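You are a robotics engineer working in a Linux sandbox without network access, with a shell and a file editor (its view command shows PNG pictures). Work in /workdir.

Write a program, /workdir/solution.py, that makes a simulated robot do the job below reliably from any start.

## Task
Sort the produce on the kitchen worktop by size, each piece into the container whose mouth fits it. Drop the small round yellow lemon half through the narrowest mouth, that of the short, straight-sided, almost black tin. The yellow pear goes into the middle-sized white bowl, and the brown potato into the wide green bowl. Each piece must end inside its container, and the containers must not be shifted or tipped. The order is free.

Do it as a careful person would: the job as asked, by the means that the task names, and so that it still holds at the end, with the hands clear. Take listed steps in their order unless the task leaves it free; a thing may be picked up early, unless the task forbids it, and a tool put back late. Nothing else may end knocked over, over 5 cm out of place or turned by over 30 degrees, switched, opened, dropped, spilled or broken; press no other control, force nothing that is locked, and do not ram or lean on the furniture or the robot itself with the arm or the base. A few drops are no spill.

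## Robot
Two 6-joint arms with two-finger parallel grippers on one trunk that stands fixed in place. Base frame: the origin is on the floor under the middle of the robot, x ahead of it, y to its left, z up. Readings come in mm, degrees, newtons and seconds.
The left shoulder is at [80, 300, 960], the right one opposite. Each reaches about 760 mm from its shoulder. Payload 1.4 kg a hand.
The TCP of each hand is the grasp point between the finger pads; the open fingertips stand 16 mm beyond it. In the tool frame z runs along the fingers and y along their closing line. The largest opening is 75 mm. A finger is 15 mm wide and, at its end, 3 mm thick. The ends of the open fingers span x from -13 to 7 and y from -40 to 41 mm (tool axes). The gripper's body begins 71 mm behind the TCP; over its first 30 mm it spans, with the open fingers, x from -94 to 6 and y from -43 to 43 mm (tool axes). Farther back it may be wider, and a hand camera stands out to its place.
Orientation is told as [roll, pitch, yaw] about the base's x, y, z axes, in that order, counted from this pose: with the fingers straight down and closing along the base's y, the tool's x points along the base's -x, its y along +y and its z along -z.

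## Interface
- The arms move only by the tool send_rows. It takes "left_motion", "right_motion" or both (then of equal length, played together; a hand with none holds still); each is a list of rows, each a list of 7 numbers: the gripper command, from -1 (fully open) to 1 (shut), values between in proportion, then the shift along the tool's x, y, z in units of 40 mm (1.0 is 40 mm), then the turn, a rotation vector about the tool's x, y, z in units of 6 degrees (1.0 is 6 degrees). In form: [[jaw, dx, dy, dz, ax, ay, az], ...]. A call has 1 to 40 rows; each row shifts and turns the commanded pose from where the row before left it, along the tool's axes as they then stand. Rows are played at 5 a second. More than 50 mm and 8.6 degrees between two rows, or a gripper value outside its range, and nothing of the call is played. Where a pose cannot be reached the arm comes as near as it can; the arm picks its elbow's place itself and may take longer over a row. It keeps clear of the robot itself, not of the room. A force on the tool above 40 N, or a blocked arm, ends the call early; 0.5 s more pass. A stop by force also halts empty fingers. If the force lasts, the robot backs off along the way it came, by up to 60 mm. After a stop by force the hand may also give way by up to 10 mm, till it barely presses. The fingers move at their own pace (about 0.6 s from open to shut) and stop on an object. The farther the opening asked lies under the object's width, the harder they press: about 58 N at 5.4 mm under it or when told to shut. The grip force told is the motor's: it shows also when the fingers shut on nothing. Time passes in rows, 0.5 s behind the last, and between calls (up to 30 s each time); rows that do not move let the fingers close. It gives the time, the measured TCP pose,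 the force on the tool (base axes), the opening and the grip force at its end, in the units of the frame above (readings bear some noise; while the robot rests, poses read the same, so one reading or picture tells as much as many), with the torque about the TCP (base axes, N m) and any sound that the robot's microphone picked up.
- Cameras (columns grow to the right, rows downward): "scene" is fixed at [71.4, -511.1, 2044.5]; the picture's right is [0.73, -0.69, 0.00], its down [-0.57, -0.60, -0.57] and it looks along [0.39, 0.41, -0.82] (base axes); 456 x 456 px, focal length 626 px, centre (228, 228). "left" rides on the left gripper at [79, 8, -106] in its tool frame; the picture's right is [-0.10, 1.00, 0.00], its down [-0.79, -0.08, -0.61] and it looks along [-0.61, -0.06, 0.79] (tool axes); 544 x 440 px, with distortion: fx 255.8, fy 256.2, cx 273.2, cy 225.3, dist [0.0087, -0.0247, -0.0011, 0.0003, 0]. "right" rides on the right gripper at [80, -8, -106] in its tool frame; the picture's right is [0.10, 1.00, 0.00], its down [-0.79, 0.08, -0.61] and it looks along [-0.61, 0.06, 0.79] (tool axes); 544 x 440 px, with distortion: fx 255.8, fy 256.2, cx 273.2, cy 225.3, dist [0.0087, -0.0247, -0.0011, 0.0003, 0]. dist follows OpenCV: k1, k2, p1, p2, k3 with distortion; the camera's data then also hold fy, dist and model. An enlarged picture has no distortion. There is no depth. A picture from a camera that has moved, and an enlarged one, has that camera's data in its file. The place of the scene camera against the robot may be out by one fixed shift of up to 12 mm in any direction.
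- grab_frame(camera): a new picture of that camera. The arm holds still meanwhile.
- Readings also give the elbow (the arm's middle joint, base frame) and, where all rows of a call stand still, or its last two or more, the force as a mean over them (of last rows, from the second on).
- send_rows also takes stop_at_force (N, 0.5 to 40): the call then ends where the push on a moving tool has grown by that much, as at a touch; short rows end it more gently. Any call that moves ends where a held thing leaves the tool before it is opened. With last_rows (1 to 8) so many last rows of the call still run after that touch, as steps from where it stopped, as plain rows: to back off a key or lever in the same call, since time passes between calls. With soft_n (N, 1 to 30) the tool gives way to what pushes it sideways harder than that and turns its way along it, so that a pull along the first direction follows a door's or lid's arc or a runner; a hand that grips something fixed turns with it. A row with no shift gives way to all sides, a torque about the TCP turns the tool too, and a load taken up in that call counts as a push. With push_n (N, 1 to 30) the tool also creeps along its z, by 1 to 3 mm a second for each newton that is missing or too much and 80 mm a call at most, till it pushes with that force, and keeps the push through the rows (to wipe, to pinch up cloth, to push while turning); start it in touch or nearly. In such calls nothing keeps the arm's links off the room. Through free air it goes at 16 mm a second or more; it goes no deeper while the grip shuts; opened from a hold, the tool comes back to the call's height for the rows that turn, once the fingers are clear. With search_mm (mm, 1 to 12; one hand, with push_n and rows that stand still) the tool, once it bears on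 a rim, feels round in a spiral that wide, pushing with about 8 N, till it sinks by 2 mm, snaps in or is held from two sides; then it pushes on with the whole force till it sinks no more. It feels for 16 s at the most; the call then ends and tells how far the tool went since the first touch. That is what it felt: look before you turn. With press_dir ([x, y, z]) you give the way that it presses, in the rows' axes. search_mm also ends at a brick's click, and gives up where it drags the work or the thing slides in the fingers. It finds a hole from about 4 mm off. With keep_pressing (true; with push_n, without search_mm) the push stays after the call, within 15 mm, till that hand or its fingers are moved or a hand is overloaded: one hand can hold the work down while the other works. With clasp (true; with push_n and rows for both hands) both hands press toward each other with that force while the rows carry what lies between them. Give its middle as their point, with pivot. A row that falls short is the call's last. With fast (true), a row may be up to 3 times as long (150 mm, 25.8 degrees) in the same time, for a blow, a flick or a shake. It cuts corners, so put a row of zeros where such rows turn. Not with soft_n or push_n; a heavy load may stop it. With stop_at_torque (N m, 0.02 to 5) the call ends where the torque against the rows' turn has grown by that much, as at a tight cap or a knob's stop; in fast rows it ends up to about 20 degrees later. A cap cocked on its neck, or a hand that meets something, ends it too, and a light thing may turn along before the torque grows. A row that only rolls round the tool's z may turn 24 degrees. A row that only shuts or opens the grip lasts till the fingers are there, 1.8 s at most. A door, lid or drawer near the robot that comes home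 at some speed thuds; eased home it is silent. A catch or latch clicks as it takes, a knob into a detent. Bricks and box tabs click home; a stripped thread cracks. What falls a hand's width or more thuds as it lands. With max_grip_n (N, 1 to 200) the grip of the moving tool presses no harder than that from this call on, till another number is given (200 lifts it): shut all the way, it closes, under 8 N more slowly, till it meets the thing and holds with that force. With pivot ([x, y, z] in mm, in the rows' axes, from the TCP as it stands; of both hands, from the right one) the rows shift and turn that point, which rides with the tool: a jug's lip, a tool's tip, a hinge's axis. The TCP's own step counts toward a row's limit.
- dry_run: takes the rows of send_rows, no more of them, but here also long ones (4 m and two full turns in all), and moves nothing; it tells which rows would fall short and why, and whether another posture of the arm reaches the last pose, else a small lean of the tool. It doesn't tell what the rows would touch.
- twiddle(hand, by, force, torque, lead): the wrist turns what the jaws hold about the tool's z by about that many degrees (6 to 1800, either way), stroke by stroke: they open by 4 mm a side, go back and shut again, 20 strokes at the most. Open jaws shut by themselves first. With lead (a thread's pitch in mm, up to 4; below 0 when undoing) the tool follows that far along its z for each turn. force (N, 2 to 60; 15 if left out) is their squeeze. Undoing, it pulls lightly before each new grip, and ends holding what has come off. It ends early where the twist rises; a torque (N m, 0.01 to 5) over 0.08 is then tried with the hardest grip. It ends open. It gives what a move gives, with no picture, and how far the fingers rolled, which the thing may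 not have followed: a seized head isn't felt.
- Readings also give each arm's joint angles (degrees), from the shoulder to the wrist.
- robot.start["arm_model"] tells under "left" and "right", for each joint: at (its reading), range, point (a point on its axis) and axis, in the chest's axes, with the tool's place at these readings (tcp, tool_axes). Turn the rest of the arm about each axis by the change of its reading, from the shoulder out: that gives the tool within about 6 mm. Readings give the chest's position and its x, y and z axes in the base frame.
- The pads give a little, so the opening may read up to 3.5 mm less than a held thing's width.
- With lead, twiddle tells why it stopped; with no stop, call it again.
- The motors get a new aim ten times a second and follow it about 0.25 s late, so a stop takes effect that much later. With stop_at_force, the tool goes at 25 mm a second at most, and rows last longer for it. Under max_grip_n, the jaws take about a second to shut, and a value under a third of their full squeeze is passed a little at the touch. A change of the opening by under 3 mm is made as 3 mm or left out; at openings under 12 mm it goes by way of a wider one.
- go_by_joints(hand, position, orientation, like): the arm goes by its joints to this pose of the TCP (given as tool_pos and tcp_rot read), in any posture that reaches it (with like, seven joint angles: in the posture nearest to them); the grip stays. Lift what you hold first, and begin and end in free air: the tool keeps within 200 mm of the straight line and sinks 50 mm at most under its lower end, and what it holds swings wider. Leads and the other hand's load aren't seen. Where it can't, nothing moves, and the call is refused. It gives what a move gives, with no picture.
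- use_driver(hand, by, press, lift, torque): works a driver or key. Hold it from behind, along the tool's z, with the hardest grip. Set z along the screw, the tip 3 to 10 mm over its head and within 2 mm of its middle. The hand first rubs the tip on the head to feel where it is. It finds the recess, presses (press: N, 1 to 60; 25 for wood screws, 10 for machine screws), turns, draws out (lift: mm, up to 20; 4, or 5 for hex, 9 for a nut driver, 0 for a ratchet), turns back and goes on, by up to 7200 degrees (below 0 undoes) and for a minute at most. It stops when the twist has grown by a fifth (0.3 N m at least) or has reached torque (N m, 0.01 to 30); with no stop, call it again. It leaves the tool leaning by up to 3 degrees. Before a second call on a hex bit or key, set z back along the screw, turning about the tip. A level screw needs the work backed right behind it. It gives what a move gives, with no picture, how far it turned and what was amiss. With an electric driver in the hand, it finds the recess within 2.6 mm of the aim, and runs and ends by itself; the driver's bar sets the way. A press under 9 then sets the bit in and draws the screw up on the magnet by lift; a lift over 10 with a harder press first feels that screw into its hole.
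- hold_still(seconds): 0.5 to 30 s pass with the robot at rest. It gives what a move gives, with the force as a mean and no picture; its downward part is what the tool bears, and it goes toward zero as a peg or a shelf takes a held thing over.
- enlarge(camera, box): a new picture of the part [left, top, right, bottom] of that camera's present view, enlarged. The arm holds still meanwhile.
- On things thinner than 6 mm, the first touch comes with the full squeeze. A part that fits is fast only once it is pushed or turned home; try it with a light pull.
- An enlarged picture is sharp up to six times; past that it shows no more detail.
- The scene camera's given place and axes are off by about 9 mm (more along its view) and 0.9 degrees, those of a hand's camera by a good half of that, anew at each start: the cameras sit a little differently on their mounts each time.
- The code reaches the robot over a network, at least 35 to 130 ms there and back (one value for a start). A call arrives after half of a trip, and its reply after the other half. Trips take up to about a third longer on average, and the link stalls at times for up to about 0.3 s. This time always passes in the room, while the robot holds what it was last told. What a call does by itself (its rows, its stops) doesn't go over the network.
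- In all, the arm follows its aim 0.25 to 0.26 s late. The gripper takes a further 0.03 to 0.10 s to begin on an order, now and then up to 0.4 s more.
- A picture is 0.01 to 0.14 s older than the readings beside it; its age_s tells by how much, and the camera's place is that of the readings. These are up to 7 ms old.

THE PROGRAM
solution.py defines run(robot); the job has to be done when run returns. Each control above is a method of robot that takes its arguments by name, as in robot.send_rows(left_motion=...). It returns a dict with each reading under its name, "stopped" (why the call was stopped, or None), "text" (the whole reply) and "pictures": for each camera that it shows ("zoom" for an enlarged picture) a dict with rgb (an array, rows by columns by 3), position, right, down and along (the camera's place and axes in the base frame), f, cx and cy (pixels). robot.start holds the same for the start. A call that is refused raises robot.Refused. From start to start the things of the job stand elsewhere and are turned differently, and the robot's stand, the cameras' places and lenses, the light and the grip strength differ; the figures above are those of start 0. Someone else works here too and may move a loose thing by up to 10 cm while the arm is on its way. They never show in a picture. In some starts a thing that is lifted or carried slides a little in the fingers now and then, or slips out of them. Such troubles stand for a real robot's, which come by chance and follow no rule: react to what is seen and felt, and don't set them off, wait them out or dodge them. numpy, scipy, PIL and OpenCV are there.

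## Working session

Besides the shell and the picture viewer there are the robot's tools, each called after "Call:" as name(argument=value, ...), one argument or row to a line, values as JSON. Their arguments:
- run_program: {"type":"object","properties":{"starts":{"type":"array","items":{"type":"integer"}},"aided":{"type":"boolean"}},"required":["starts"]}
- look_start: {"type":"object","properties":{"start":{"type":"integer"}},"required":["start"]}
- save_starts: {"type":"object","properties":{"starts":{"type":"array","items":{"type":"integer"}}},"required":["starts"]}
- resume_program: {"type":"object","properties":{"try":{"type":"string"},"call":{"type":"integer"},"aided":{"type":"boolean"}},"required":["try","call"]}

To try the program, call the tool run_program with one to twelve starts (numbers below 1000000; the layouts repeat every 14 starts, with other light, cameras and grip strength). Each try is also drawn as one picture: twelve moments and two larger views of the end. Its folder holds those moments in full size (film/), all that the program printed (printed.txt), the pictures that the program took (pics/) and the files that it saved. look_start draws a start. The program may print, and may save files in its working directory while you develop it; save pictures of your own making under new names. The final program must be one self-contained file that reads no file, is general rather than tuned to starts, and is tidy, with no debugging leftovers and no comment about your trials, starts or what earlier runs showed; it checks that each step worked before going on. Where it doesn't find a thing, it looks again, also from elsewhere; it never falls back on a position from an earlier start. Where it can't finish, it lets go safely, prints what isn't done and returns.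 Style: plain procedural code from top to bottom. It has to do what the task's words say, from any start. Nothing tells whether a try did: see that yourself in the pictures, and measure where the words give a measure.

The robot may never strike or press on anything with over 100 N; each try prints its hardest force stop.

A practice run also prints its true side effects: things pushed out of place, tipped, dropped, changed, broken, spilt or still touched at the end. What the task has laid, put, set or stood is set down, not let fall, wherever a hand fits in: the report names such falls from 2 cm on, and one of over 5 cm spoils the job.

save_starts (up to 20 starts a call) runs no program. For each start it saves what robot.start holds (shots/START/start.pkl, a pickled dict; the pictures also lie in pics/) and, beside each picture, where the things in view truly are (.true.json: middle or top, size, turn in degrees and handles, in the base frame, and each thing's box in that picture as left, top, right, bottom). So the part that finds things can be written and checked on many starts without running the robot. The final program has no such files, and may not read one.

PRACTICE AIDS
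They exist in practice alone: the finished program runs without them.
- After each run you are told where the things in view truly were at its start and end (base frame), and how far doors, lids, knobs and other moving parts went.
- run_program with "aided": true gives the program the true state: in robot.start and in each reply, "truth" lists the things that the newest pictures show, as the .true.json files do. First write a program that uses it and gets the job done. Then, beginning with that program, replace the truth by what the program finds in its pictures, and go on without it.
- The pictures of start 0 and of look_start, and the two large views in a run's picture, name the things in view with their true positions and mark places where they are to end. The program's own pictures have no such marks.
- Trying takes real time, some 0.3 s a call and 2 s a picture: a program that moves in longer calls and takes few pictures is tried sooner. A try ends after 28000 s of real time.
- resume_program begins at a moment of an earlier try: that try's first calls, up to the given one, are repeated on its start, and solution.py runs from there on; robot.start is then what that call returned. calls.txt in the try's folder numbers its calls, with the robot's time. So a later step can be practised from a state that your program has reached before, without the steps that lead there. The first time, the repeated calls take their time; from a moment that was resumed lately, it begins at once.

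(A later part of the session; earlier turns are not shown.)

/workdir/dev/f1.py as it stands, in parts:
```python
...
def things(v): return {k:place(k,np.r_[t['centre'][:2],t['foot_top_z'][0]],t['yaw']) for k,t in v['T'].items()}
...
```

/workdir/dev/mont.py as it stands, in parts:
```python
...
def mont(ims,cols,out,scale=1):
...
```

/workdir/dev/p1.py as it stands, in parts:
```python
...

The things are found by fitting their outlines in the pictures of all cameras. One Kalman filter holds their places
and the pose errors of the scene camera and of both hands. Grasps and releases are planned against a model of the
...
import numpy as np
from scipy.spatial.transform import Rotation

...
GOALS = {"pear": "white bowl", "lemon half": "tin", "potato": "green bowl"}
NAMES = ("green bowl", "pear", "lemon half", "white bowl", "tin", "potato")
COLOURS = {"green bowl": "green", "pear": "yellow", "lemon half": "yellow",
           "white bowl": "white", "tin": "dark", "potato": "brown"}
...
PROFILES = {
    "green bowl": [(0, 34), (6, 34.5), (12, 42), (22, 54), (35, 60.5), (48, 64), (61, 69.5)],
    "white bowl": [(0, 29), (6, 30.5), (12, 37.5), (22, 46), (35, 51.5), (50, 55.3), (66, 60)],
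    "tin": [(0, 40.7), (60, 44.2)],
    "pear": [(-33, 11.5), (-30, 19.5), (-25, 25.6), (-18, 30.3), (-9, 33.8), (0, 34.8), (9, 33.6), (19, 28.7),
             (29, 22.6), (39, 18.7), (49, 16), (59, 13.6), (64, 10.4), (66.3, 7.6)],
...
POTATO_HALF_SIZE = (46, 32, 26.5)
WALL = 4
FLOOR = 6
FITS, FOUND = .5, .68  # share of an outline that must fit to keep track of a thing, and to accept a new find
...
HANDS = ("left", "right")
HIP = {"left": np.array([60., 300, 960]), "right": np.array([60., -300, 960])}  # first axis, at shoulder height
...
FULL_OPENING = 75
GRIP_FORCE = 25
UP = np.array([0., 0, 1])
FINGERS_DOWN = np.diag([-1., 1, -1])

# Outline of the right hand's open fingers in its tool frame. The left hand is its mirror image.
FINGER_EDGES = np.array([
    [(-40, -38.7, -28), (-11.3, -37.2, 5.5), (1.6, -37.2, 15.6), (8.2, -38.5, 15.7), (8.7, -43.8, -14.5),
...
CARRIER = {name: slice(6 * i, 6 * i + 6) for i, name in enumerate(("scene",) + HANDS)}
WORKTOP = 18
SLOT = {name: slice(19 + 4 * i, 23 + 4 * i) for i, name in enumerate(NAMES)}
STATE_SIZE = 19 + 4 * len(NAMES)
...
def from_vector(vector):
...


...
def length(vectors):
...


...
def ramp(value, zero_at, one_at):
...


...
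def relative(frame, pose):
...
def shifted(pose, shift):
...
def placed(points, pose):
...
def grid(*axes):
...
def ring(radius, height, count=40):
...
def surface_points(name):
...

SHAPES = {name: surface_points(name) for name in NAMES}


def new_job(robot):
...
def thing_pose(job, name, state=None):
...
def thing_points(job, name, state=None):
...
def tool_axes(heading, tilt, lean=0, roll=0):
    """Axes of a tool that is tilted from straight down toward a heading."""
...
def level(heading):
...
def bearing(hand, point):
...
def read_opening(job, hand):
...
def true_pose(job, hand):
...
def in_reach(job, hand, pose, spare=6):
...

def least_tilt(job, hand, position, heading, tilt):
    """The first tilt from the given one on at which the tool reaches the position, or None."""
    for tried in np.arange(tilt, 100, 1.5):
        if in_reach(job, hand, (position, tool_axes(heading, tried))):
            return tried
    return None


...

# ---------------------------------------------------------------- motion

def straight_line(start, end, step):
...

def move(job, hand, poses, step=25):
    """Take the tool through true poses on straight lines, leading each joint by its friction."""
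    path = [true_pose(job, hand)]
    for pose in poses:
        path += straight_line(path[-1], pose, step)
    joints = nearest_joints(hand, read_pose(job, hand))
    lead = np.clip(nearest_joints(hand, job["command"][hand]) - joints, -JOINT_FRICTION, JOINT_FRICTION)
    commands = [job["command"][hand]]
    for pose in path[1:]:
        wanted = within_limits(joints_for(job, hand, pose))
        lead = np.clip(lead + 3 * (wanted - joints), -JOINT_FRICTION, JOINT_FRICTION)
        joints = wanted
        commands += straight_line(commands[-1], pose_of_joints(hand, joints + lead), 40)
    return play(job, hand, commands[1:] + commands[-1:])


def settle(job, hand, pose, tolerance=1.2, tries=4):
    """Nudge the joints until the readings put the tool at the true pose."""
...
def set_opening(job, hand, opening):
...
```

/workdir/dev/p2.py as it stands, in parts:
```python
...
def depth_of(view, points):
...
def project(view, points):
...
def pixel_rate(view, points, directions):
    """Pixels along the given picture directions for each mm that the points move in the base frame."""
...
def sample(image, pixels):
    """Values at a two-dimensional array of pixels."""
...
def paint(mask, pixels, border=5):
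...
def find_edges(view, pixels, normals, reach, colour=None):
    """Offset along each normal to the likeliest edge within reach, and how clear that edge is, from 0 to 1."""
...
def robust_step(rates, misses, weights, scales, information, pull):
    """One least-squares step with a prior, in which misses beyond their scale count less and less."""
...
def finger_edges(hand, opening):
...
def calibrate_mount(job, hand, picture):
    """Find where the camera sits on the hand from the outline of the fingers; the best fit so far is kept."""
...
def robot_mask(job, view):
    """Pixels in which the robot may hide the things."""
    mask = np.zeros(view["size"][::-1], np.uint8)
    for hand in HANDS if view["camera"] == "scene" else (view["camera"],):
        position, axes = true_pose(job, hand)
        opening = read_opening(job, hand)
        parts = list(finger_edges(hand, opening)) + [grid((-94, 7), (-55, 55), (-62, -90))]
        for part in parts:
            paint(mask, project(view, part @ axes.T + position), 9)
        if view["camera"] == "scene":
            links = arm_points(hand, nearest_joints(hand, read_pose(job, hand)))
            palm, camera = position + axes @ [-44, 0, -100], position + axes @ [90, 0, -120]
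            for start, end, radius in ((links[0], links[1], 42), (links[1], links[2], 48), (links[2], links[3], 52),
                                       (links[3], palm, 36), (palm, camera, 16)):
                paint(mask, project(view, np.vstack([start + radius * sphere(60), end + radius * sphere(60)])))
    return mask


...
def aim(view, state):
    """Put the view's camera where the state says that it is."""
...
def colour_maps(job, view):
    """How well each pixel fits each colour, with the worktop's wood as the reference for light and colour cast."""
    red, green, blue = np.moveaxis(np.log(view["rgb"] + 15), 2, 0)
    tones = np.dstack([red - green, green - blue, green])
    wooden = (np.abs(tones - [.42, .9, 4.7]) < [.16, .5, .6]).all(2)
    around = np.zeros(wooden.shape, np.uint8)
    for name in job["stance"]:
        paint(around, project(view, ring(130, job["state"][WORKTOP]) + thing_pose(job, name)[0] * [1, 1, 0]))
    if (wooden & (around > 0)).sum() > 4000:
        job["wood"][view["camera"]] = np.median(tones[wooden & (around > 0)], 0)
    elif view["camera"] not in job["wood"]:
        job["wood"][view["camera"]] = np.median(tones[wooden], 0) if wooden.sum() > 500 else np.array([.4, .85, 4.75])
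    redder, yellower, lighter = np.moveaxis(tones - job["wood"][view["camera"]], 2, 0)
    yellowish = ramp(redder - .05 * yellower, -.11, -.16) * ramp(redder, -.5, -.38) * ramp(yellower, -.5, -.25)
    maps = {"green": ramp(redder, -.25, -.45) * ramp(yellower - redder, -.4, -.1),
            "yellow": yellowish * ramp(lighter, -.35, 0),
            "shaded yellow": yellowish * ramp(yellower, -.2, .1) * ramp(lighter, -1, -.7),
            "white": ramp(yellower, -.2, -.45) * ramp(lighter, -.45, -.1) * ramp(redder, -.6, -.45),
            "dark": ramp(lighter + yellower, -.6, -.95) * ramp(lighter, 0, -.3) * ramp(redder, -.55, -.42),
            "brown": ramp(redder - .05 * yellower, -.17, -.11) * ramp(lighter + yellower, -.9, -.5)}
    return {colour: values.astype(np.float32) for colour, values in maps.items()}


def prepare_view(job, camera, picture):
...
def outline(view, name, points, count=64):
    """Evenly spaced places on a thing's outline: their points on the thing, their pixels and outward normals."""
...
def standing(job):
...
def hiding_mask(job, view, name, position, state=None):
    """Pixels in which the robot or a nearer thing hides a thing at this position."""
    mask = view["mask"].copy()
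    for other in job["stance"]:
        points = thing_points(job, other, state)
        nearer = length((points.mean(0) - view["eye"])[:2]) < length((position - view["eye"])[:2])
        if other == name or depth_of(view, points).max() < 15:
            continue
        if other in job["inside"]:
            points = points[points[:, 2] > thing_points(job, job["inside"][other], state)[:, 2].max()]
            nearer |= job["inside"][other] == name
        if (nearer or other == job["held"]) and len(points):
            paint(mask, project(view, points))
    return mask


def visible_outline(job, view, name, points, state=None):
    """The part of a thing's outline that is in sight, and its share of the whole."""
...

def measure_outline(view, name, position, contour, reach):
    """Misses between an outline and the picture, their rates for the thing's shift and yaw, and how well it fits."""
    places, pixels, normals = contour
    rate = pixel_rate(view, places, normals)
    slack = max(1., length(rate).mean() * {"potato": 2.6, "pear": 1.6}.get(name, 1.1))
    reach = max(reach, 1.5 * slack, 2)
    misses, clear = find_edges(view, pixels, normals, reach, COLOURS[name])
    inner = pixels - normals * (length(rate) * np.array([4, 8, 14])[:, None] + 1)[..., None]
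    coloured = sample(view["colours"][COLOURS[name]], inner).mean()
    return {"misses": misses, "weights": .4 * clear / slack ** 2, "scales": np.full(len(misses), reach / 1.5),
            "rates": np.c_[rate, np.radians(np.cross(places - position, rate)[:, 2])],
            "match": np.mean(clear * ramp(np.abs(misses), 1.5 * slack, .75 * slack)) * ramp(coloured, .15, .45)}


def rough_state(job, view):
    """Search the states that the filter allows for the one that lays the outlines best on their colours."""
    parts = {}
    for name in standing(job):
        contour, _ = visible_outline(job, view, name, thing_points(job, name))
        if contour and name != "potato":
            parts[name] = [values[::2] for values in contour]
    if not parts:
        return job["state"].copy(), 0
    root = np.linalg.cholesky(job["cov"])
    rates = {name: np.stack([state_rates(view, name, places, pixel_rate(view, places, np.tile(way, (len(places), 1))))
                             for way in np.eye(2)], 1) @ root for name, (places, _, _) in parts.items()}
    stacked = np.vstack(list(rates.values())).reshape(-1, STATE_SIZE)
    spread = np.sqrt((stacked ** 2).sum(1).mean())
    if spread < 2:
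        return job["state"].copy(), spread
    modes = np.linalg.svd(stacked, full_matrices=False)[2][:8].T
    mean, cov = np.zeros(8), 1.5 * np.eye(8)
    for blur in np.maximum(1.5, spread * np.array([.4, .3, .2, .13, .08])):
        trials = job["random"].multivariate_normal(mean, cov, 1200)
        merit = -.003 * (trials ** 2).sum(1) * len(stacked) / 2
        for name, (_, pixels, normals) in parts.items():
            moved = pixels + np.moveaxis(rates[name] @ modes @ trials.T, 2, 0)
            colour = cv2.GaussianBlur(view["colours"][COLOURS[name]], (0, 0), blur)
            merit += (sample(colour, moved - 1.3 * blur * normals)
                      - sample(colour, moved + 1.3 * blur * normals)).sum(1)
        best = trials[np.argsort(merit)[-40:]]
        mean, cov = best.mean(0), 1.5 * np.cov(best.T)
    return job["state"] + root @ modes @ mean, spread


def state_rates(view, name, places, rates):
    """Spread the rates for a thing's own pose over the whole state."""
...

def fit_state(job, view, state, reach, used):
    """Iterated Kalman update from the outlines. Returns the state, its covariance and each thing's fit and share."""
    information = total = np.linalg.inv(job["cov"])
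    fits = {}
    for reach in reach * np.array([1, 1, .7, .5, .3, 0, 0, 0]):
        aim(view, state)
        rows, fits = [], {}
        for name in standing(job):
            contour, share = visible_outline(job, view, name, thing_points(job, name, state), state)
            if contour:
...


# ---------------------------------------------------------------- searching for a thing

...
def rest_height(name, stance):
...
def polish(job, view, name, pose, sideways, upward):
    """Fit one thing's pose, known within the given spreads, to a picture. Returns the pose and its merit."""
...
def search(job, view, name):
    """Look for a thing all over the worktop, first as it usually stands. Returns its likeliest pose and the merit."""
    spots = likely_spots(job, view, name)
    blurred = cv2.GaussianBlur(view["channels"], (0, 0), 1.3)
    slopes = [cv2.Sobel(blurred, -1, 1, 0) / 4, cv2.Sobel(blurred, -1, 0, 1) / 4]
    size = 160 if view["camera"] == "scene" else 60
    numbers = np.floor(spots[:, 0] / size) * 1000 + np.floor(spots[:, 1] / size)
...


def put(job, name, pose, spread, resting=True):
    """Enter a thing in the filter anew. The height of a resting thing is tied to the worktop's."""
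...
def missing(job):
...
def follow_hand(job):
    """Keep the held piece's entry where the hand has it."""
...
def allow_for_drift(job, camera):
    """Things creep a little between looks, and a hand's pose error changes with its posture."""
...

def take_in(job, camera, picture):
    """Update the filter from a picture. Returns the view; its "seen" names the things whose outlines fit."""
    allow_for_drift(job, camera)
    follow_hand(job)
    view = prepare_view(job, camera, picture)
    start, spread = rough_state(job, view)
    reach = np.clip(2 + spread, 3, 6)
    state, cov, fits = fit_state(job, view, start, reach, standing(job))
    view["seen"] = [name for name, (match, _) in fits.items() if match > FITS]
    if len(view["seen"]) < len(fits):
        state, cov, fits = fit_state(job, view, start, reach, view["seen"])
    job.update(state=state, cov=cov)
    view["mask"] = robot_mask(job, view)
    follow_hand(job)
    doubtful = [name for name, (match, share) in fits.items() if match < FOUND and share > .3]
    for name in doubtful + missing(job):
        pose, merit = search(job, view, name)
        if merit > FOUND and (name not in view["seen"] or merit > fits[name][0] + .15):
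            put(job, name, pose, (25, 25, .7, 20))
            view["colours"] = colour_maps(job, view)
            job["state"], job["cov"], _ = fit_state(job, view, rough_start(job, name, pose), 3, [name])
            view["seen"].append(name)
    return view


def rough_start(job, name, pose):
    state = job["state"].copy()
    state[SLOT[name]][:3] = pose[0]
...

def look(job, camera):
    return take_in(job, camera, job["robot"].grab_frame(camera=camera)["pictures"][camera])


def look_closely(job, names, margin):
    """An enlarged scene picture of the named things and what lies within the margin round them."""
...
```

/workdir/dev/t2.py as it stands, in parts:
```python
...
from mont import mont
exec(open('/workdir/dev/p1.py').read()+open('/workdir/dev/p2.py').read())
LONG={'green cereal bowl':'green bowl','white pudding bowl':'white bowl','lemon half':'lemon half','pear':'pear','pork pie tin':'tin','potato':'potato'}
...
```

View /workdir/dev/v.png

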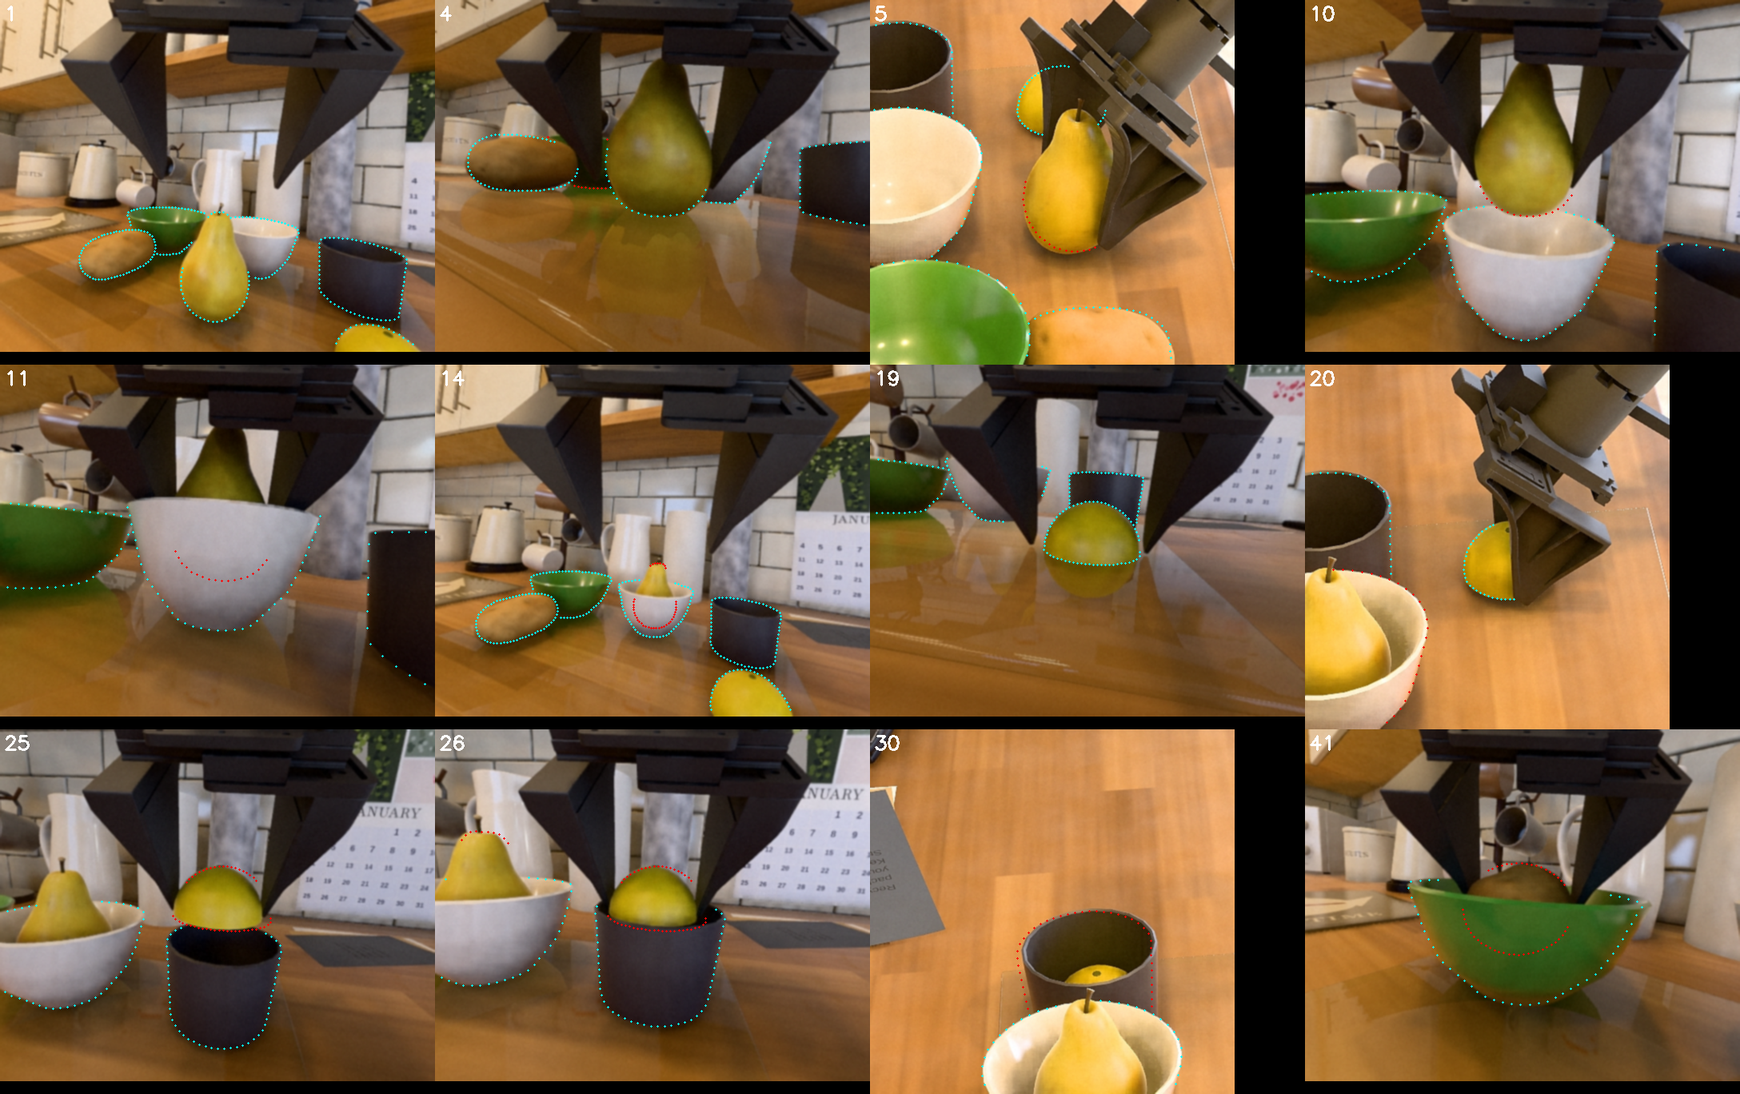

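```bash
cd /workdir && python3 - <<'E'
p=open('dev/p2.py').read()
def sub(a,b,new):
    global p
    i=p.index(a); j=p.index(b,i); p=p[:i]+new+p[j:]
sub('def measure_outline','def rough_state','''def measure_outline(view, name, position, contour, reach):
    """Misses between an outline and edges within reach, their rates for the thing's shift and yaw, and the fit."""
    places, pixels, normals = contour
    rate = pixel_rate(view, places, normals)
    scale = length(rate)
    slack = max(1., scale.mean() * {"potato": 2.6, "pear": 1.8}.get(name, 1.2))
    reach = max(reach * scale.mean(), 1.5 * slack, 2)
    misses, clear = find_edges(view, pixels, normals, reach, COLOURS[name])
    inner = pixels - normals * (scale * np.array([4, 8, 14])[:, None] + 1)[..., None]
    coloured = sample(view["colours"][COLOURS[name]], inner).mean()
    return {"misses": misses, "weights": .4 * clear / slack ** 2, "scales": np.full(len(misses), reach / 1.5),
            "rates": np.c_[rate, np.radians(np.cross(places - position, rate)[:, 2])], "growth": scale,
            "match": np.mean(clear * ramp(np.abs(misses), 1.5 * slack, .75 * slack)) * ramp(coloured, .15, .45)}


''')
sub('def fit_state','# ---------------------------------------------------------------- searching','''def fit_state(job, view, state, used):
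    """Iterated Kalman update from the outlines of the used things, each of which may be a little too large or small.

    Returns the state, its covariance and, for each thing in sight, the fit and the visible share of its outline.
    """
    information = total = block_diag(np.linalg.inv(job["cov"]), np.eye(len(NAMES)) / SIZE_SPREAD ** 2)
    fits = {}
    for reach in (5, 5, 4, 3, 2, 0, 0, 0):
        aim(view, state)
        rows, fits = [], {}
        for name in standing(job):
            contour, share = visible_outline(job, view, name, thing_points(job, name, state), state)
            if contour:
                found = measure_outline(view, name, state[SLOT[name]][:3], contour, reach)
                fits[name] = found["match"], share
                if name in used:
                    growth = np.outer(found["growth"], [other == name for other in NAMES])
                    rows.append((np.c_[state_rates(view, name, contour[0], found["rates"]), growth],
                                 found["misses"], found["weights"], found["scales"]))
        if not rows:
            aim(view, job["state"])
            return job["state"], job["cov"], fits
        pull = np.r_[job["state"] - state, np.zeros(len(NAMES))]
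        step, total = robust_step(*map(np.concatenate, zip(*rows)), information, pull)
        state = state + step[:STATE_SIZE]
    aim(view, state)
    cov = np.linalg.inv(total)[:STATE_SIZE, :STATE_SIZE]
    return state, (cov + cov.T) / 2, fits


''')
p=p.replace('return job["state"].copy(), 0','return job["state"].copy()').replace('return job["state"].copy(), spread','return job["state"].copy()').replace('modes @ mean, spread','modes @ mean')
p=p.replace('''    blurred = cv2.GaussianBlur(view["channels"], (0, 0), 1.3)
    slopes = [cv2.Sobel(blurred, -1, 1, 0) / 4, cv2.Sobel(blurred, -1, 0, 1) / 4]
''','''    if not len(spots):
        return None, 0
    blur = 1.3 * max(1, view["f"] / np.median(depth_of(view, spots)))
    blurred = cv2.GaussianBlur(view["channels"], (0, 0), blur) * np.float32(blur / 5.2)
    slopes = [cv2.Sobel(blurred, -1, 1, 0), cv2.Sobel(blurred, -1, 0, 1)]
''')
sub('def take_in','def look(job','''def take_in(job, camera, picture):
    """Update the filter from a picture. Returns the view; its "seen" names the things whose outlines fit."""
    allow_for_drift(job, camera)
    follow_hand(job)
    view = prepare_view(job, camera, picture)
    start = rough_state(job, view)
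    state, cov, fits = fit_state(job, view, start, standing(job))
    view["seen"] = [name for name, (match, _) in fits.items() if match > FITS]
    if len(view["seen"]) < len(fits):
        state, cov, fits = fit_state(job, view, start, view["seen"])
    job.update(state=state, cov=cov)
    view["mask"] = robot_mask(job, view)
    follow_hand(job)
    doubtful = [name for name, (match, share) in fits.items() if match < FOUND and share > .3]
    for name in doubtful + missing(job):
        pose, merit = search(job, view, name)
        if merit > FOUND and (name not in view["seen"] or merit > fits[name][0] + .15):
            put(job, name, pose, (25, 25, .7, 20))
            view["colours"] = colour_maps(job, view)
            start = job["state"].copy()
            start[SLOT[name]][:3] = pose[0]
            job["state"], job["cov"], _ = fit_state(job, view, start, [name])
            view["seen"].append(name)
    return view


''')
p=p.replace('''        parts = list(finger_edges(hand, opening)) + [grid((-94, 7), (-55, 55), (-62, -90))]
''','''        parts = [finger_points(side, opening) for side in (-1, 1)] + [grid((-94, 7), (-55, 55), (-62, -90))]
''')
p=p.replace('''        if (nearer or other == job["held"]) and len(points):''','''        if name == job["held"] and other == GOALS[name]:
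            nearer = position[2] - rest_height(name, job["stance"][name]) < points[:, 2].max()
        if (nearer or other == job["held"]) and len(points):''')
open('dev/p2.py','w').write(p)
p=open('dev/p1.py').read()
p=p.replace('from scipy.spatial.transform','from scipy.linalg import block_diag\nfrom scipy.spatial import cKDTree\nfrom scipy.spatial.transform')
p=p.replace('WALL = 4\n','SIZE_SPREAD = .5\nWALL = 5\n')
p=p.replace('''SHAPES = {name: surface_points(name) for name in NAMES}
''','''def skin_points(name):
    """Dense points on all that the gripper could touch of a thing: with inner walls, and the pear's stalk."""
    if name not in PROFILES:
        return surface_points(name)
    heights, radii = np.array(PROFILES[name]).T
    rings = [ring(np.interp(height, heights, radii) - inset, height, 120)
             for height in np.linspace(heights[0], heights[-1], 30) for inset in ((0,) if name in GOALS else (0, WALL))]
    return np.vstack(rings + [ring(6, heights[-1] + rise, 8) for rise in (5, 10, 15) if name == "pear"])


def finger_points(side, opening):
    along = np.arange(16., -66, -3)
    thickness = np.interp(-along, (-16, 14.5, 53), (2.5, 6.5, 23))
    back = np.interp(-along, (-16, -5.5, 65), (1, -12, -72))
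    edges = ((8.7, 0), (8.7, .5), (8.7, 1), ((back + 8.7) / 2, 1), (back, .1))
    return np.vstack([np.c_[x + 0 * along, side * (opening / 2 + part * thickness), along] for x, part in edges])


def gripper_points(opening):
    """The fingers, the body and the camera on its strut, in the tool frame."""
    return np.vstack([finger_points(-1, opening), finger_points(1, opening),
                      grid((7, -20, -45, -70, -94), range(-54, 55, 12), (-65,)), grid((7,), (-40, 0, 40), (-80, -100)),
                      grid(range(0, 80, 12), (-8, 8), (-120,)), grid((78, 102), (-20, 0, 20), (-107, -133))])


SHAPES = {name: surface_points(name) for name in NAMES}
SKINS = {name: cKDTree(skin_points(name)) for name in NAMES}
''')
sub('def least_tilt','# ---------------------------------------------------------------- motion','''def tilted_into_reach(job, hand, pose):
    """The pose, with the tool tilted outward as far as the arm needs to reach it."""
    across = level(bearing(hand, pose[0]) - 90)
    poses = ((pose[0], from_vector(across * tilt) @ pose[1]) for tilt in range(0, 60, 2))
    return next((tilted for tilted in poses if in_reach(job, hand, tilted, 3)), pose)


''')
sub('def move(job','    path = [true','''def move(job, hand, poses, step=25, **options):
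    """Take the tool through true poses on straight lines, leading each joint by its friction."""
''')
p=p.replace('commands[1:] + commands[-1:])','commands[1:] + commands[-1:], **options)')
open('dev/p1.py','w').write(p)
E
cat > dev/p3.py <<'E'
# ---------------------------------------------------------------- planning

def gaps(job, points, names):
    """For each set of points, its distance from the named things, up to 25 mm."""
    distances = [np.full(points.shape[:-1], 25.)]
    for name in names:
        position, axes = thing_pose(job, name)
        distances.append(SKINS[name].query((points - position) @ axes, distance_upper_bound=25)[0])
    return np.min(distances, 0).min(-1)


def others(job, piece):
    return [name for name in job["stance"] if name != piece]


def height_over_worktop(job, points):
    return points[..., 2].min(-1) - job["state"][WORKTOP]


def top_of(job, name):
    return thing_points(job, name)[:, 2].max()


def load_points(job):
    return placed(SHAPES[job["held"]][::3], job["grip"]) if job["held"] else np.empty((0, 3))


def way_out(job, points, names, heading, slants):
    """The direction, up and back against the heading, in which the points keep farthest off the named things."""
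    ways = np.array([-tool_axes(heading + aside, slant)[:, 2] for aside in (0, -40, 40) for slant in slants])
    distances = np.arange(4, 90, 6)
    along = gaps(job, points + ways[:, None, None] * distances[:, None, None], names)
    lack = (np.minimum(along - np.minimum(4 + distances / 4, 9), 0) ** 2).sum(1)
    return ways[np.argmin(lack + 2 * np.arange(len(ways)))]


def release_tilts(job, hand, container):
    """The tilts with which a hand reaches both into and over the container."""
    foot = thing_pose(job, container)[0]
    ends = [np.r_[foot[:2], top_of(job, container) + rise] for rise in (-10, 45)]
    return [tilt for tilt in range(30, 92, 2)
            if all(in_reach(job, hand, (end, tool_axes(bearing(hand, foot), tilt))) for end in ends)]


def grasp_pose(job, piece, axes):
    """Where the tool stands to have the piece's widest part between its pads, with the fingertips off the worktop."""
    middle, stance = thing_pose(job, piece)
    if piece == "lemon half" and stance[2, 2] < 0:
        middle -= 5 * UP
    pose = middle - axes @ GRIP_POINTS[piece], axes
    fingers = np.vstack([finger_points(side, FULL_OPENING) for side in (-1, 1)])
    return shifted(pose, UP * max(0, TIP_CLEARANCE - height_over_worktop(job, placed(fingers, pose))))


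def grasp_choices(job, piece):
    """Hands and tool axes to take the piece with, the best first: tilted as the release will be, and straight on."""
    middle, stance = thing_pose(job, piece)
    long_axis = stance[:, 0 if piece == "potato" else 2]
    choices = []
    for hand in HANDS:
        tilts = release_tilts(job, hand, GOALS[piece])
        if not tilts:
            continue
        straight = bearing(hand, middle)
        if abs(long_axis[2]) > .7:
            headings = [(straight + aside, 0) for aside in range(-90, 91, 10)]
        else:
            along = np.degrees(np.arctan2(long_axis[1], long_axis[0]))
            headings = [(along + end + skew, skew) for end in (0, 180) for skew in range(-18, 19, 6)]
        for heading, skew in headings:
            aside = (heading - straight + 180) % 360 - 180
            for tilt, lean in grid(range(0, 66, 4), (0, -10, 10, -20, 20)):
                cost = tilts[0] + abs(tilt - max(tilts[0], 40)) + .3 * abs(aside) + 2 * abs(skew) + 2 * abs(lean)
                choices.append((cost, hand, heading, tilt, lean))
    return sorted(choices)


def plan_grasp(job, piece):
    """The best grasp that is within reach and keeps the gripper off the worktop and the other things, or None."""
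    gripper = gripper_points(FULL_OPENING)
    for margin in (8, 3):
        for _, hand, heading, tilt, lean in grasp_choices(job, piece):
            pose = grasp_pose(job, piece, from_vector(lean * level(heading)) @ tool_axes(heading, tilt))
            points = placed(gripper, pose)
            body = points[gripper[:, 2] < -60]
            if (length(relative(pose, thing_pose(job, piece))[0] - GRIP_POINTS[piece]) < 7
                    and height_over_worktop(job, body) > 8 and in_reach(job, hand, pose)
                    and gaps(job, body, [piece]) > 3 and gaps(job, points, others(job, piece)) > margin):
                slant = max(tilt - 20, 10)
                way = way_out(job, points, others(job, piece), heading, (slant, slant + 15, slant - 15))
                return {"hand": hand, "heading": heading, "axes": pose[1], "way": way, "pose": thing_pose(job, piece)}
    return None


def plan_release(job):
    """The pose that has the held piece lowest in its container with the gripper off the rim, or None."""
    hand, piece = job["hand"], job["held"]
    container = GOALS[piece]
    foot = thing_pose(job, container)[0]
    gripper, load = gripper_points(min(read_opening(job, hand) + RELEASE_GAP, FULL_OPENING)), load_points(job)
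    falls = np.arange(top_of(job, container) - foot[2] - FLOOR + OVER_RIM, 0, -1.5)
    plans = []
    for aside in (0, -12, 12, -25, 25):
        heading = bearing(hand, foot) + aside
        for tilt in range(24, 92, 3):
            axes = tool_axes(heading, tilt)
            turned = load @ axes.T
            bottom = np.r_[(turned.min(0) + turned.max(0))[:2] / 2, turned[:, 2].min()]
            positions = foot + np.outer(FLOOR + falls, UP) - bottom
            if not in_reach(job, hand, (positions[0], axes)):
                continue
            points = positions[:, None] + gripper @ axes.T
            neighbours = [name for name in others(job, piece) if name != container]
            free = ((gaps(job, points, [container]) > RIM_CLEARANCE) & (gaps(job, points, neighbours) > 8)
                    & (height_over_worktop(job, points) > 8) & (gaps(job, positions[:, None] + turned, [container]) > 2))
            lowest = np.append(free, False).argmin() - 1
            if lowest >= 0 and in_reach(job, hand, (positions[lowest], axes)):
                leaning = np.degrees(np.arccos(min(1, axes[2] @ job["upright"])))
                plans.append({"cost": falls[lowest] + .4 * leaning, "heading": heading, "fall": falls[lowest],
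                              "over": (positions[0], axes), "down": (positions[lowest], axes)})
        if plans:
            return min(plans, key=lambda plan: plan["cost"])
    return None


def plan_route(job, hand, goal):
    """Poses that lead to the goal, over the things as low as they allow."""
    start = true_pose(job, hand)
    points = np.vstack([gripper_points(read_opening(job, hand))[::2], load_points(job)])
    routes = []
    for rise in (None, 0, 15, 30, 50, 80, 120):
        route = [goal]
        if rise is not None:
            height = max(start[0][2], goal[0][2]) + rise
            route = [tilted_into_reach(job, hand, (np.r_[end[0][:2], height], end[1])) for end in (start, goal)] + route
        path = [start]
        for pose in route:
            path += straight_line(path[-1], pose, 8)
        swept = np.array([placed(points, pose) for pose in path])
        along = np.minimum(gaps(job, swept, others(job, job["held"])), height_over_worktop(job, swept))
        if along.min() >= min(10 if job["held"] else 20, along[0] - 1, along[-1] - 1):
            return route
        routes.append((along.min(), route))
    return max(routes, key=lambda entry: entry[0])[1]


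E
cat > dev/p4.py <<'E'
# ---------------------------------------------------------------- the job, step by step

def travel(job, hand, goal):
    return move(job, hand, plan_route(job, hand, tilted_into_reach(job, hand, goal)), 18 if job["held"] else 30)


def high_pose(job, hand, heading, distance, height, tilt):
    position = HIP[hand] + distance * level(heading)
    position[2] = job["state"][WORKTOP] + height
    return tilted_into_reach(job, hand, (position, tool_axes(heading, tilt)))


def park(job, hand):
    pose = high_pose(job, hand, 0, 290, 180, 40)
    if length(true_pose(job, hand)[0] - pose[0]) > 40:
        travel(job, hand, pose)


def raise_hand(job, hand):
    """Rise straight up before anything else, for the hand may hang below the worktop's edge."""
    position, axes = true_pose(job, hand)
    risen = np.r_[position[:2], max(position[2], job["state"][WORKTOP] + 85)], axes
    distance = length((position - HIP[hand])[:2])
    move(job, hand, [risen, high_pose(job, hand, bearing(hand, position), min(distance, 290), 180, 40)], 30)
    park(job, hand)


def survey(job, names):
    """Look from one place after another until the named things are known. Returns whether they are."""
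    def all_known():
        return not set(names) & set(missing(job))

    if all_known():
        return True
    for hand in HANDS:
        park(job, hand)
    look(job, "scene")
    for margin in (120, 260):
        if job["stance"]:
            look_closely(job, list(job["stance"]), margin)
        if all_known():
            return True
    known = [thing_pose(job, name)[0] for name in job["stance"]]
    middle = np.mean(known, 0) if known else np.array([600., 0, 0])
    for distance, aside in ((430, 0), (430, -30), (430, 30), (560, -12), (560, 12), (400, -60), (400, 60)):
        for hand in sorted(HANDS, key=lambda side: length(middle - HIP[side])):
            if length((middle - HIP[hand])[:2]) < 800:
                travel(job, hand, high_pose(job, hand, bearing(hand, middle) + aside, distance, 260, 80))
                look(job, hand)
                park(job, hand)
            if all_known():
                return True
    return False


def has_moved(job, piece, pose):
    shift, twist = relative(pose, thing_pose(job, piece))
    long_axis = 0 if piece == "potato" else 2
    return length(shift) > 12 or abs(twist[long_axis, long_axis]) < .995


def approach(job, piece, plan):
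    """Bring the open fingers round the piece, looking again on the way. Returns whether it lies between them."""
    hand = plan["hand"]
    for distance in (55, 20, 0):
        pose = tilted_into_reach(job, hand, shifted(grasp_pose(job, piece, plan["axes"]), distance * plan["way"]))
        if not (move(job, hand, [pose], 15 if distance > 50 else 7) and settle(job, hand, pose, 1.2 + distance / 15)):
            return False
        if piece not in look(job, hand)["seen"] or has_moved(job, piece, plan["pose"]):
            return False
    return settle(job, hand, grasp_pose(job, piece, plan["axes"]), 1.5)


def holding(job):
    return read_opening(job, job["hand"]) > NARROWEST_HOLD


def check_hold(job):
    """Look where the piece now sits in the fingers. Returns whether it is still held."""
    hand, piece = job["hand"], job["held"]
    if holding(job):
        view = look(job, hand)
        pose, merit = polish(job, view, piece, thing_pose(job, piece), 6, 6)
        if merit > .25:
            job["grip"] = relative(true_pose(job, hand), pose)
    return holding(job)


def forget(job, piece):
    job["stance"].pop(piece, None)
    job["inside"].pop(piece, None)
    job["held"] = None


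def pick_up(job, piece):
    """Take the piece and lift it to the height of its container's rim. Returns whether the hand holds it."""
    for _ in range(6):
        plan = plan_grasp(job, piece)
        if not plan:
            break
        hand = job["hand"] = plan["hand"]
        park(job, HANDS[1 - HANDS.index(hand)])
        standoff = shifted(grasp_pose(job, piece, plan["axes"]), 130 * plan["way"])
        job["opening"][hand] = FULL_OPENING
        travel(job, hand, standoff)
        if piece not in look(job, hand)["seen"]:
            break
        if has_moved(job, piece, plan["pose"]):
            continue
        if approach(job, piece, plan) and set_opening(job, hand, 0) > NARROWEST_HOLD:
            return lift(job, piece, plan["heading"])
        set_opening(job, hand, FULL_OPENING)
        move(job, hand, [tilted_into_reach(job, hand, standoff)], 15)
        look(job, hand)
    forget(job, piece)
    return False


def lift(job, piece, heading):
    hand = job["hand"]
    pose = true_pose(job, hand)
    position, axes = relative(pose, thing_pose(job, piece))
    job.update(held=piece, grip=(position * [1, 0, 1], axes), upright=pose[1][2])
    points = placed(np.vstack([gripper_points(read_opening(job, hand)), load_points(job)]), pose)
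    way = way_out(job, points, others(job, piece), heading, (0, 15, 30, 45))
    rise = top_of(job, GOALS[piece]) + OVER_RIM - job["state"][WORKTOP]
    return move(job, hand, [tilted_into_reach(job, hand, shifted(pose, way * rise / way[2]))], 10) and check_hold(job)


def lower_into_container(job):
    """Carry the held piece over its container and lower it in. Returns the plan that it ended with, or None."""
    hand, container = job["hand"], GOALS[job["held"]]
    for _ in range(4):
        plan, foot = plan_release(job), thing_pose(job, container)[0]
        if not (plan and travel(job, hand, plan["over"]) and settle(job, hand, plan["over"], 3) and check_hold(job)):
            return None
        if length(thing_pose(job, container)[0] - foot) < 10:
            break
    for height in (18, 0):
        plan = plan_release(job)
        if not plan:
            return None
        pose = shifted(plan["down"], UP * min(height, plan["over"][0][2] - plan["down"][0][2]))
        if not (move(job, hand, [pose], 6) and settle(job, hand, pose, 1.5) and (not height or check_hold(job))):
            return None
    return plan


def let_go(job):
    """Open the fingers a little and draw them out, clear of the things."""
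    hand, piece = job["hand"], job["held"]
    follow_hand(job)
    set_opening(job, hand, read_opening(job, hand) + RELEASE_GAP)
    job["held"] = None
    pose = true_pose(job, hand)
    heading = bearing(hand, pose[0])
    points = placed(gripper_points(read_opening(job, hand)), pose)
    way = way_out(job, points, others(job, piece), heading, (20, 35, 5, 50))
    move(job, hand, [tilted_into_reach(job, hand, shifted(pose, distance * way)) for distance in (30, 85)], 10)
    forget(job, piece)


def shows_inside(job, view, piece):
    """Whether the piece's colour shows in its container's mouth, where a piece on the floor of it would be."""
    container = GOALS[piece]
    foot = thing_pose(job, container)[0]
    height, radius = PROFILES[container][-1]
    mouth, body = np.zeros((2,) + view["mask"].shape, np.uint8)
    paint(mouth, project(view, foot + ring(radius - WALL - 2, height)), 1)
    paint(body, project(view, thing_points(job, piece)), 1)
    region = (mouth > 0) & (body > 0) & (view["mask"] == 0)
    colours = ("brown",) if piece == "potato" else ("yellow", "shaded yellow")
    colour = np.max([view["colours"][name] for name in colours], 0)
    return container in view["seen"] and region.sum() > 25 and colour[region].mean() > .3


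def confirm_inside(job, hand, piece):
    container = GOALS[piece]
    foot = thing_pose(job, container)[0]
    put(job, piece, (foot + UP * (FLOOR + rest_height(piece, np.eye(3))), np.eye(3)), (1, 1, 1, 1), resting=False)
    job["inside"][piece] = container
    park(job, hand)
    if shows_inside(job, look_closely(job, [container], 130), piece):
        return True
    distance = min(length((foot - HIP[hand])[:2]), 640)
    travel(job, hand, high_pose(job, hand, bearing(hand, foot), distance, 270, 70))
    if shows_inside(job, look(job, hand), piece):
        return True
    forget(job, piece)
    return False


def set_back(job, pose):
    """Put the held piece down where it was taken from."""
    hand = job["hand"]
    if travel(job, hand, shifted(pose, 80 * UP)):
        move(job, hand, [pose], 8)


def sort_piece(job, piece):
    """One attempt at one piece."""
    if not survey(job, [piece, GOALS[piece]]):
        return
    if pick_up(job, piece):
        lower_into_container(job)
    if job["held"]:
        let_go(job)
        confirm_inside(job, job["hand"], piece)


def run(robot):
    job = new_job(robot)
    for hand in HANDS:
        calibrate_mount(job, hand, robot.start["pictures"][hand])
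    take_in(job, "scene", robot.start["pictures"]["scene"])
    for hand in HANDS:
        raise_hand(job, hand)
        calibrate_mount(job, hand, robot.grab_frame(camera=hand)["pictures"][hand])
    if job["stance"]:
        look_closely(job, list(job["stance"]), 120)
    survey(job, NAMES)
    for _ in range(5):
        for piece in GOALS:
            if piece not in job["inside"]:
                sort_piece(job, piece)
    for hand in HANDS:
        park(job, hand)
    for piece, container in GOALS.items():
        if piece not in job["inside"]:
            print(f"Not done: the {piece} is not seen in the {container}.")
E
python3 - <<'E'
p=open('/workdir/dev/p1.py').read()
p=p.replace('''GRIP_FORCE = 25
''','''GRIP_FORCE = 25
GRIP_POINTS = {"pear": (0, 0, 4), "lemon half": (5, 0, 13), "potato": (1, 0, 6)}  # the piece's middle, tool frame
NARROWEST_HOLD = 48
RELEASE_GAP = 10
TIP_CLEARANCE, RIM_CLEARANCE, OVER_RIM = 1.5, 5, 14
''')
open('/workdir/dev/p1.py','w').write(p)
E
cat > dev/dbg.py <<'E'


# ======== development recorder
import sys, pickle, time, traceback
LONG={'green cereal bowl':'green bowl','white pudding bowl':'white bowl','lemon half':'lemon half','pear':'pear','pork pie tin':'tin','potato':'potato'}
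_T={}; _F={}; _LOG=[]; _J=[]; _N=[0]
def _tr(r):
    for t in r.get('truth',[]):
        if t['name'] in LONG: _T[LONG[t['name']]]=t
class _Rec:
    def __init__(s,robot): s._r=robot; s.start=robot.start; s.Refused=robot.Refused; _tr(s.start)
    def __getattr__(s,n):
        def f(**k):
            r=getattr(s._r,n)(**k); _LOG.append((n,k,r)); _tr(r)
            if n=='send_rows':
                h='left' if 'left_motion' in k else 'right'; job=dict(_J[0],readings=r); p,R=true_pose(job,h)
                snd=[l for l in r['text'].split('\n') if any(w in l for w in ('reach','sound','heard','thud'))]
                print('  #%d t%.0f %s n%d at'%(len(_LOG),r['t'],h[0],len(k[h+'_motion'])),np.round(p,1),'tilt %.0f'%np.degrees(np.arccos(-R[2,2])),'F',np.round(r[h+'_force']).astype(int),'w',r[h+'_gripper_width'],round(r[h+'_finger_force']),r['stopped'] or '',snd or '')
            return r
        return f
def _wrap(name,after):
    g=globals()[name]
    def f(*a,**k):
        t=time.process_time(); r=g(*a,**k); after(r,time.process_time()-t,*a); return r
    globals()[name]=f
def _a_fit(r,t,*a): _F.clear(); _F.update(r[2])
def _a_take(v,t,job,*a):
    o=''; k=_N[0]; _N[0]+=1
    for n in standing(job):
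        P=thing_points(job,n); c=(P.min(0)+P.max(0))/2
        if n in _F: o+=' %s %.2f/%.1f%s'%(n[:3],*_F[n],np.round(c-(_T[n]['centre'] if n in _T else 0)).astype(int).tolist())
    print('LOOK',k,v['camera'],'z%.1f'%job['state'][WORKTOP],np.round(job['state'][CARRIER[v['camera']]],1).tolist(),o.replace(', ',','))
    im=np.clip(v['rgb'],0,255).astype(np.uint8)
    for n in job['stance']:
        c,_=visible_outline(job,v,n,thing_points(job,n))
        if c and n not in job['inside']:
            for p in c[1]: cv2.circle(im,tuple(np.round(p).astype(int).tolist()),1,(0,255,255) if n in v['seen'] else (255,0,0),-1)
    im=np.ascontiguousarray(im if v['camera']=='scene' else im[::-1,::-1]); cv2.putText(im,str(k),(5,25),0,.8,(255,255,255),2)
    cv2.imwrite('o%02d.jpg'%k,im[...,::-1])
_wrap('new_job',lambda r,t,*a:_J.insert(0,r))
_wrap('fit_state',_a_fit); _wrap('take_in',_a_take)
_wrap('search',lambda r,t,job,v,n:print('   search',n,'was',np.round(_F.get(n,(0,0)),2),round(r[1],2),r[0] and (np.round(r[0][0]),round(r[0][1][2,2],1))))
_wrap('calibrate_mount',lambda r,t,job,h,p:print('MOUNT',h,np.round(job['mount'][h]['eye'],1),round(job['mount'][h]['match'],2)))
_wrap('plan_grasp',lambda r,t,job,n:print('GRASP',n,r and (r['hand'],round(float(r['heading'])),'tilt %.0f'%np.degrees(np.arccos(-r['axes'][2,2])),np.round(r['way'],2)),'%.1fs'%t))
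_wrap('plan_release',lambda r,t,job,*a:print('RELEASE',r and ('fall %.0f cost %.0f tilt %.0f'%(r.get('fall',-1),r['cost'],np.degrees(np.arccos(-r['down'][1][2,2]))),np.round(r['down'][0],1)),'%.1fs'%t))
_wrap('check_hold',lambda r,t,job,*a:print('HOLD',r,np.round(job['grip'][0],1)))
for _n in ('shows_inside','approach','pick_up','survey','confirm_inside'):
    _wrap(_n,lambda r,t,*a,_n=_n:print(_n.upper(),r))
_run=run
def run(robot):
    out=sys.stdout; sys.stdout=open('out.txt','w',buffering=1)
    try: _run(_Rec(robot))
    except Exception: traceback.print_exc(file=sys.stdout); raise
    finally:
        if not getattr(robot,'replay',0): pickle.dump((robot.start,_LOG),open('log.pkl','wb'))
        sys.stdout=out; print('inside',list(_J[0]['inside']),'calls',len(_LOG))
E
sed -i "s/if not getattr(robot,'replay',0): pickle/if type(robot).__name__!='Replay': pickle/" dev/dbg.py
cat > dev/build.sh <<'E'
cd /workdir; cat dev/p1.py dev/p2.py dev/p3.py dev/p4.py > solution.py; [ "$1" = dbg ] && cat dev/dbg.py >> solution.py; python3 -c "import ast;ast.parse(open('solution.py').read())"; wc -l solution.py
E
cat > dev/ov.py <<'E'
import sys,glob; sys.path.insert(0,'/workdir/dev')
from mont import mont
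d=glob.glob(f'/workdir/runs/{sys.argv[1]}')[0] if sys.argv[1]!='r' else '/tmp/replay'
mont([f'{d}/o{int(i):02d}.jpg' for i in sys.argv[2:]],4,'/workdir/dev/v.png',.7)
E
sh dev/build.sh dbg; python3 -m pyflakes solution.py 2>/dev/null
```

```text
1277 solution.py
```

Call:
run_program(
  starts=[0],
  aided=true,
)

```text
start 0: the program ran to its end; ended at 260 s after 188 calls; force stops 0; side effects: none; picture: runs/011_start0/film.png
truly, at the start (base frame, mm): pear middle [604.0, -17.0, 963.0], turned 3.0 degrees; white pudding bowl middle [725.0, -21.0, 947.0], turned 3.0 degrees; potato middle [597.0, 123.0, 940.0], turned 3.0 degrees; green cereal bowl middle [706.0, 138.0, 944.0], turned 3.0 degrees; lemon half middle [612.0, -157.0, 930.0], turned 3.0 degrees; pork pie tin middle [731.0, -151.0, 944.0], turned 3.0 degrees; desert magnet middle [447.0, 213.0, 709.0], turned -87.0 degrees; harbour magnet middle [476.0, -345.0, 699.0], turned -87.0 degrees; forest magnet middle [472.0, -266.0, 645.0], turned -87.0 degrees; vineyard magnet middle [440.0, 342.0, 636.0], turned -87.0 degrees; zoo magnet middle [476.0, -344.0, 623.0], turned -87.0 degrees; castle magnet middle [481.0, -433.0, 655.0], turned -87.0 degrees; highlands magnet middle [485.0, -511.0, 708.0], turned -87.0 degrees; small glass board middle [618.0, 484.0, 911.0], turned 3.0 degrees; safari magnet middle [450.0, 151.0, 614.0], turned -87.0 degrees; glacier magnet middle [457.0, 27.0, 739.0], turned -87.0 degrees
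truly, at the end (base frame, mm): pear middle [727.0, -20.0, 969.0], turned -1.0 degrees; white pudding bowl middle [745.0, -20.0, 947.0], turned 3.0 degrees; potato middle [710.0, 141.0, 946.0], turned -16.0 degrees; green cereal bowl middle [707.0, 139.0, 944.0], turned 2.0 degrees; lemon half middle [730.0, -151.0, 934.0], turned 4.0 degrees; pork pie tin middle [730.0, -151.0, 944.0], turned 3.0 degrees; small glass board middle [618.0, 484.0, 911.0], turned 3.0 degrees; desert magnet middle [447.0, 213.0, 709.0], turned -87.0 degrees; harbour magnet middle [476.0, -345.0, 699.0], turned -87.0 degrees
inside ['pear', 'potato', 'lemon half'] calls 188
```

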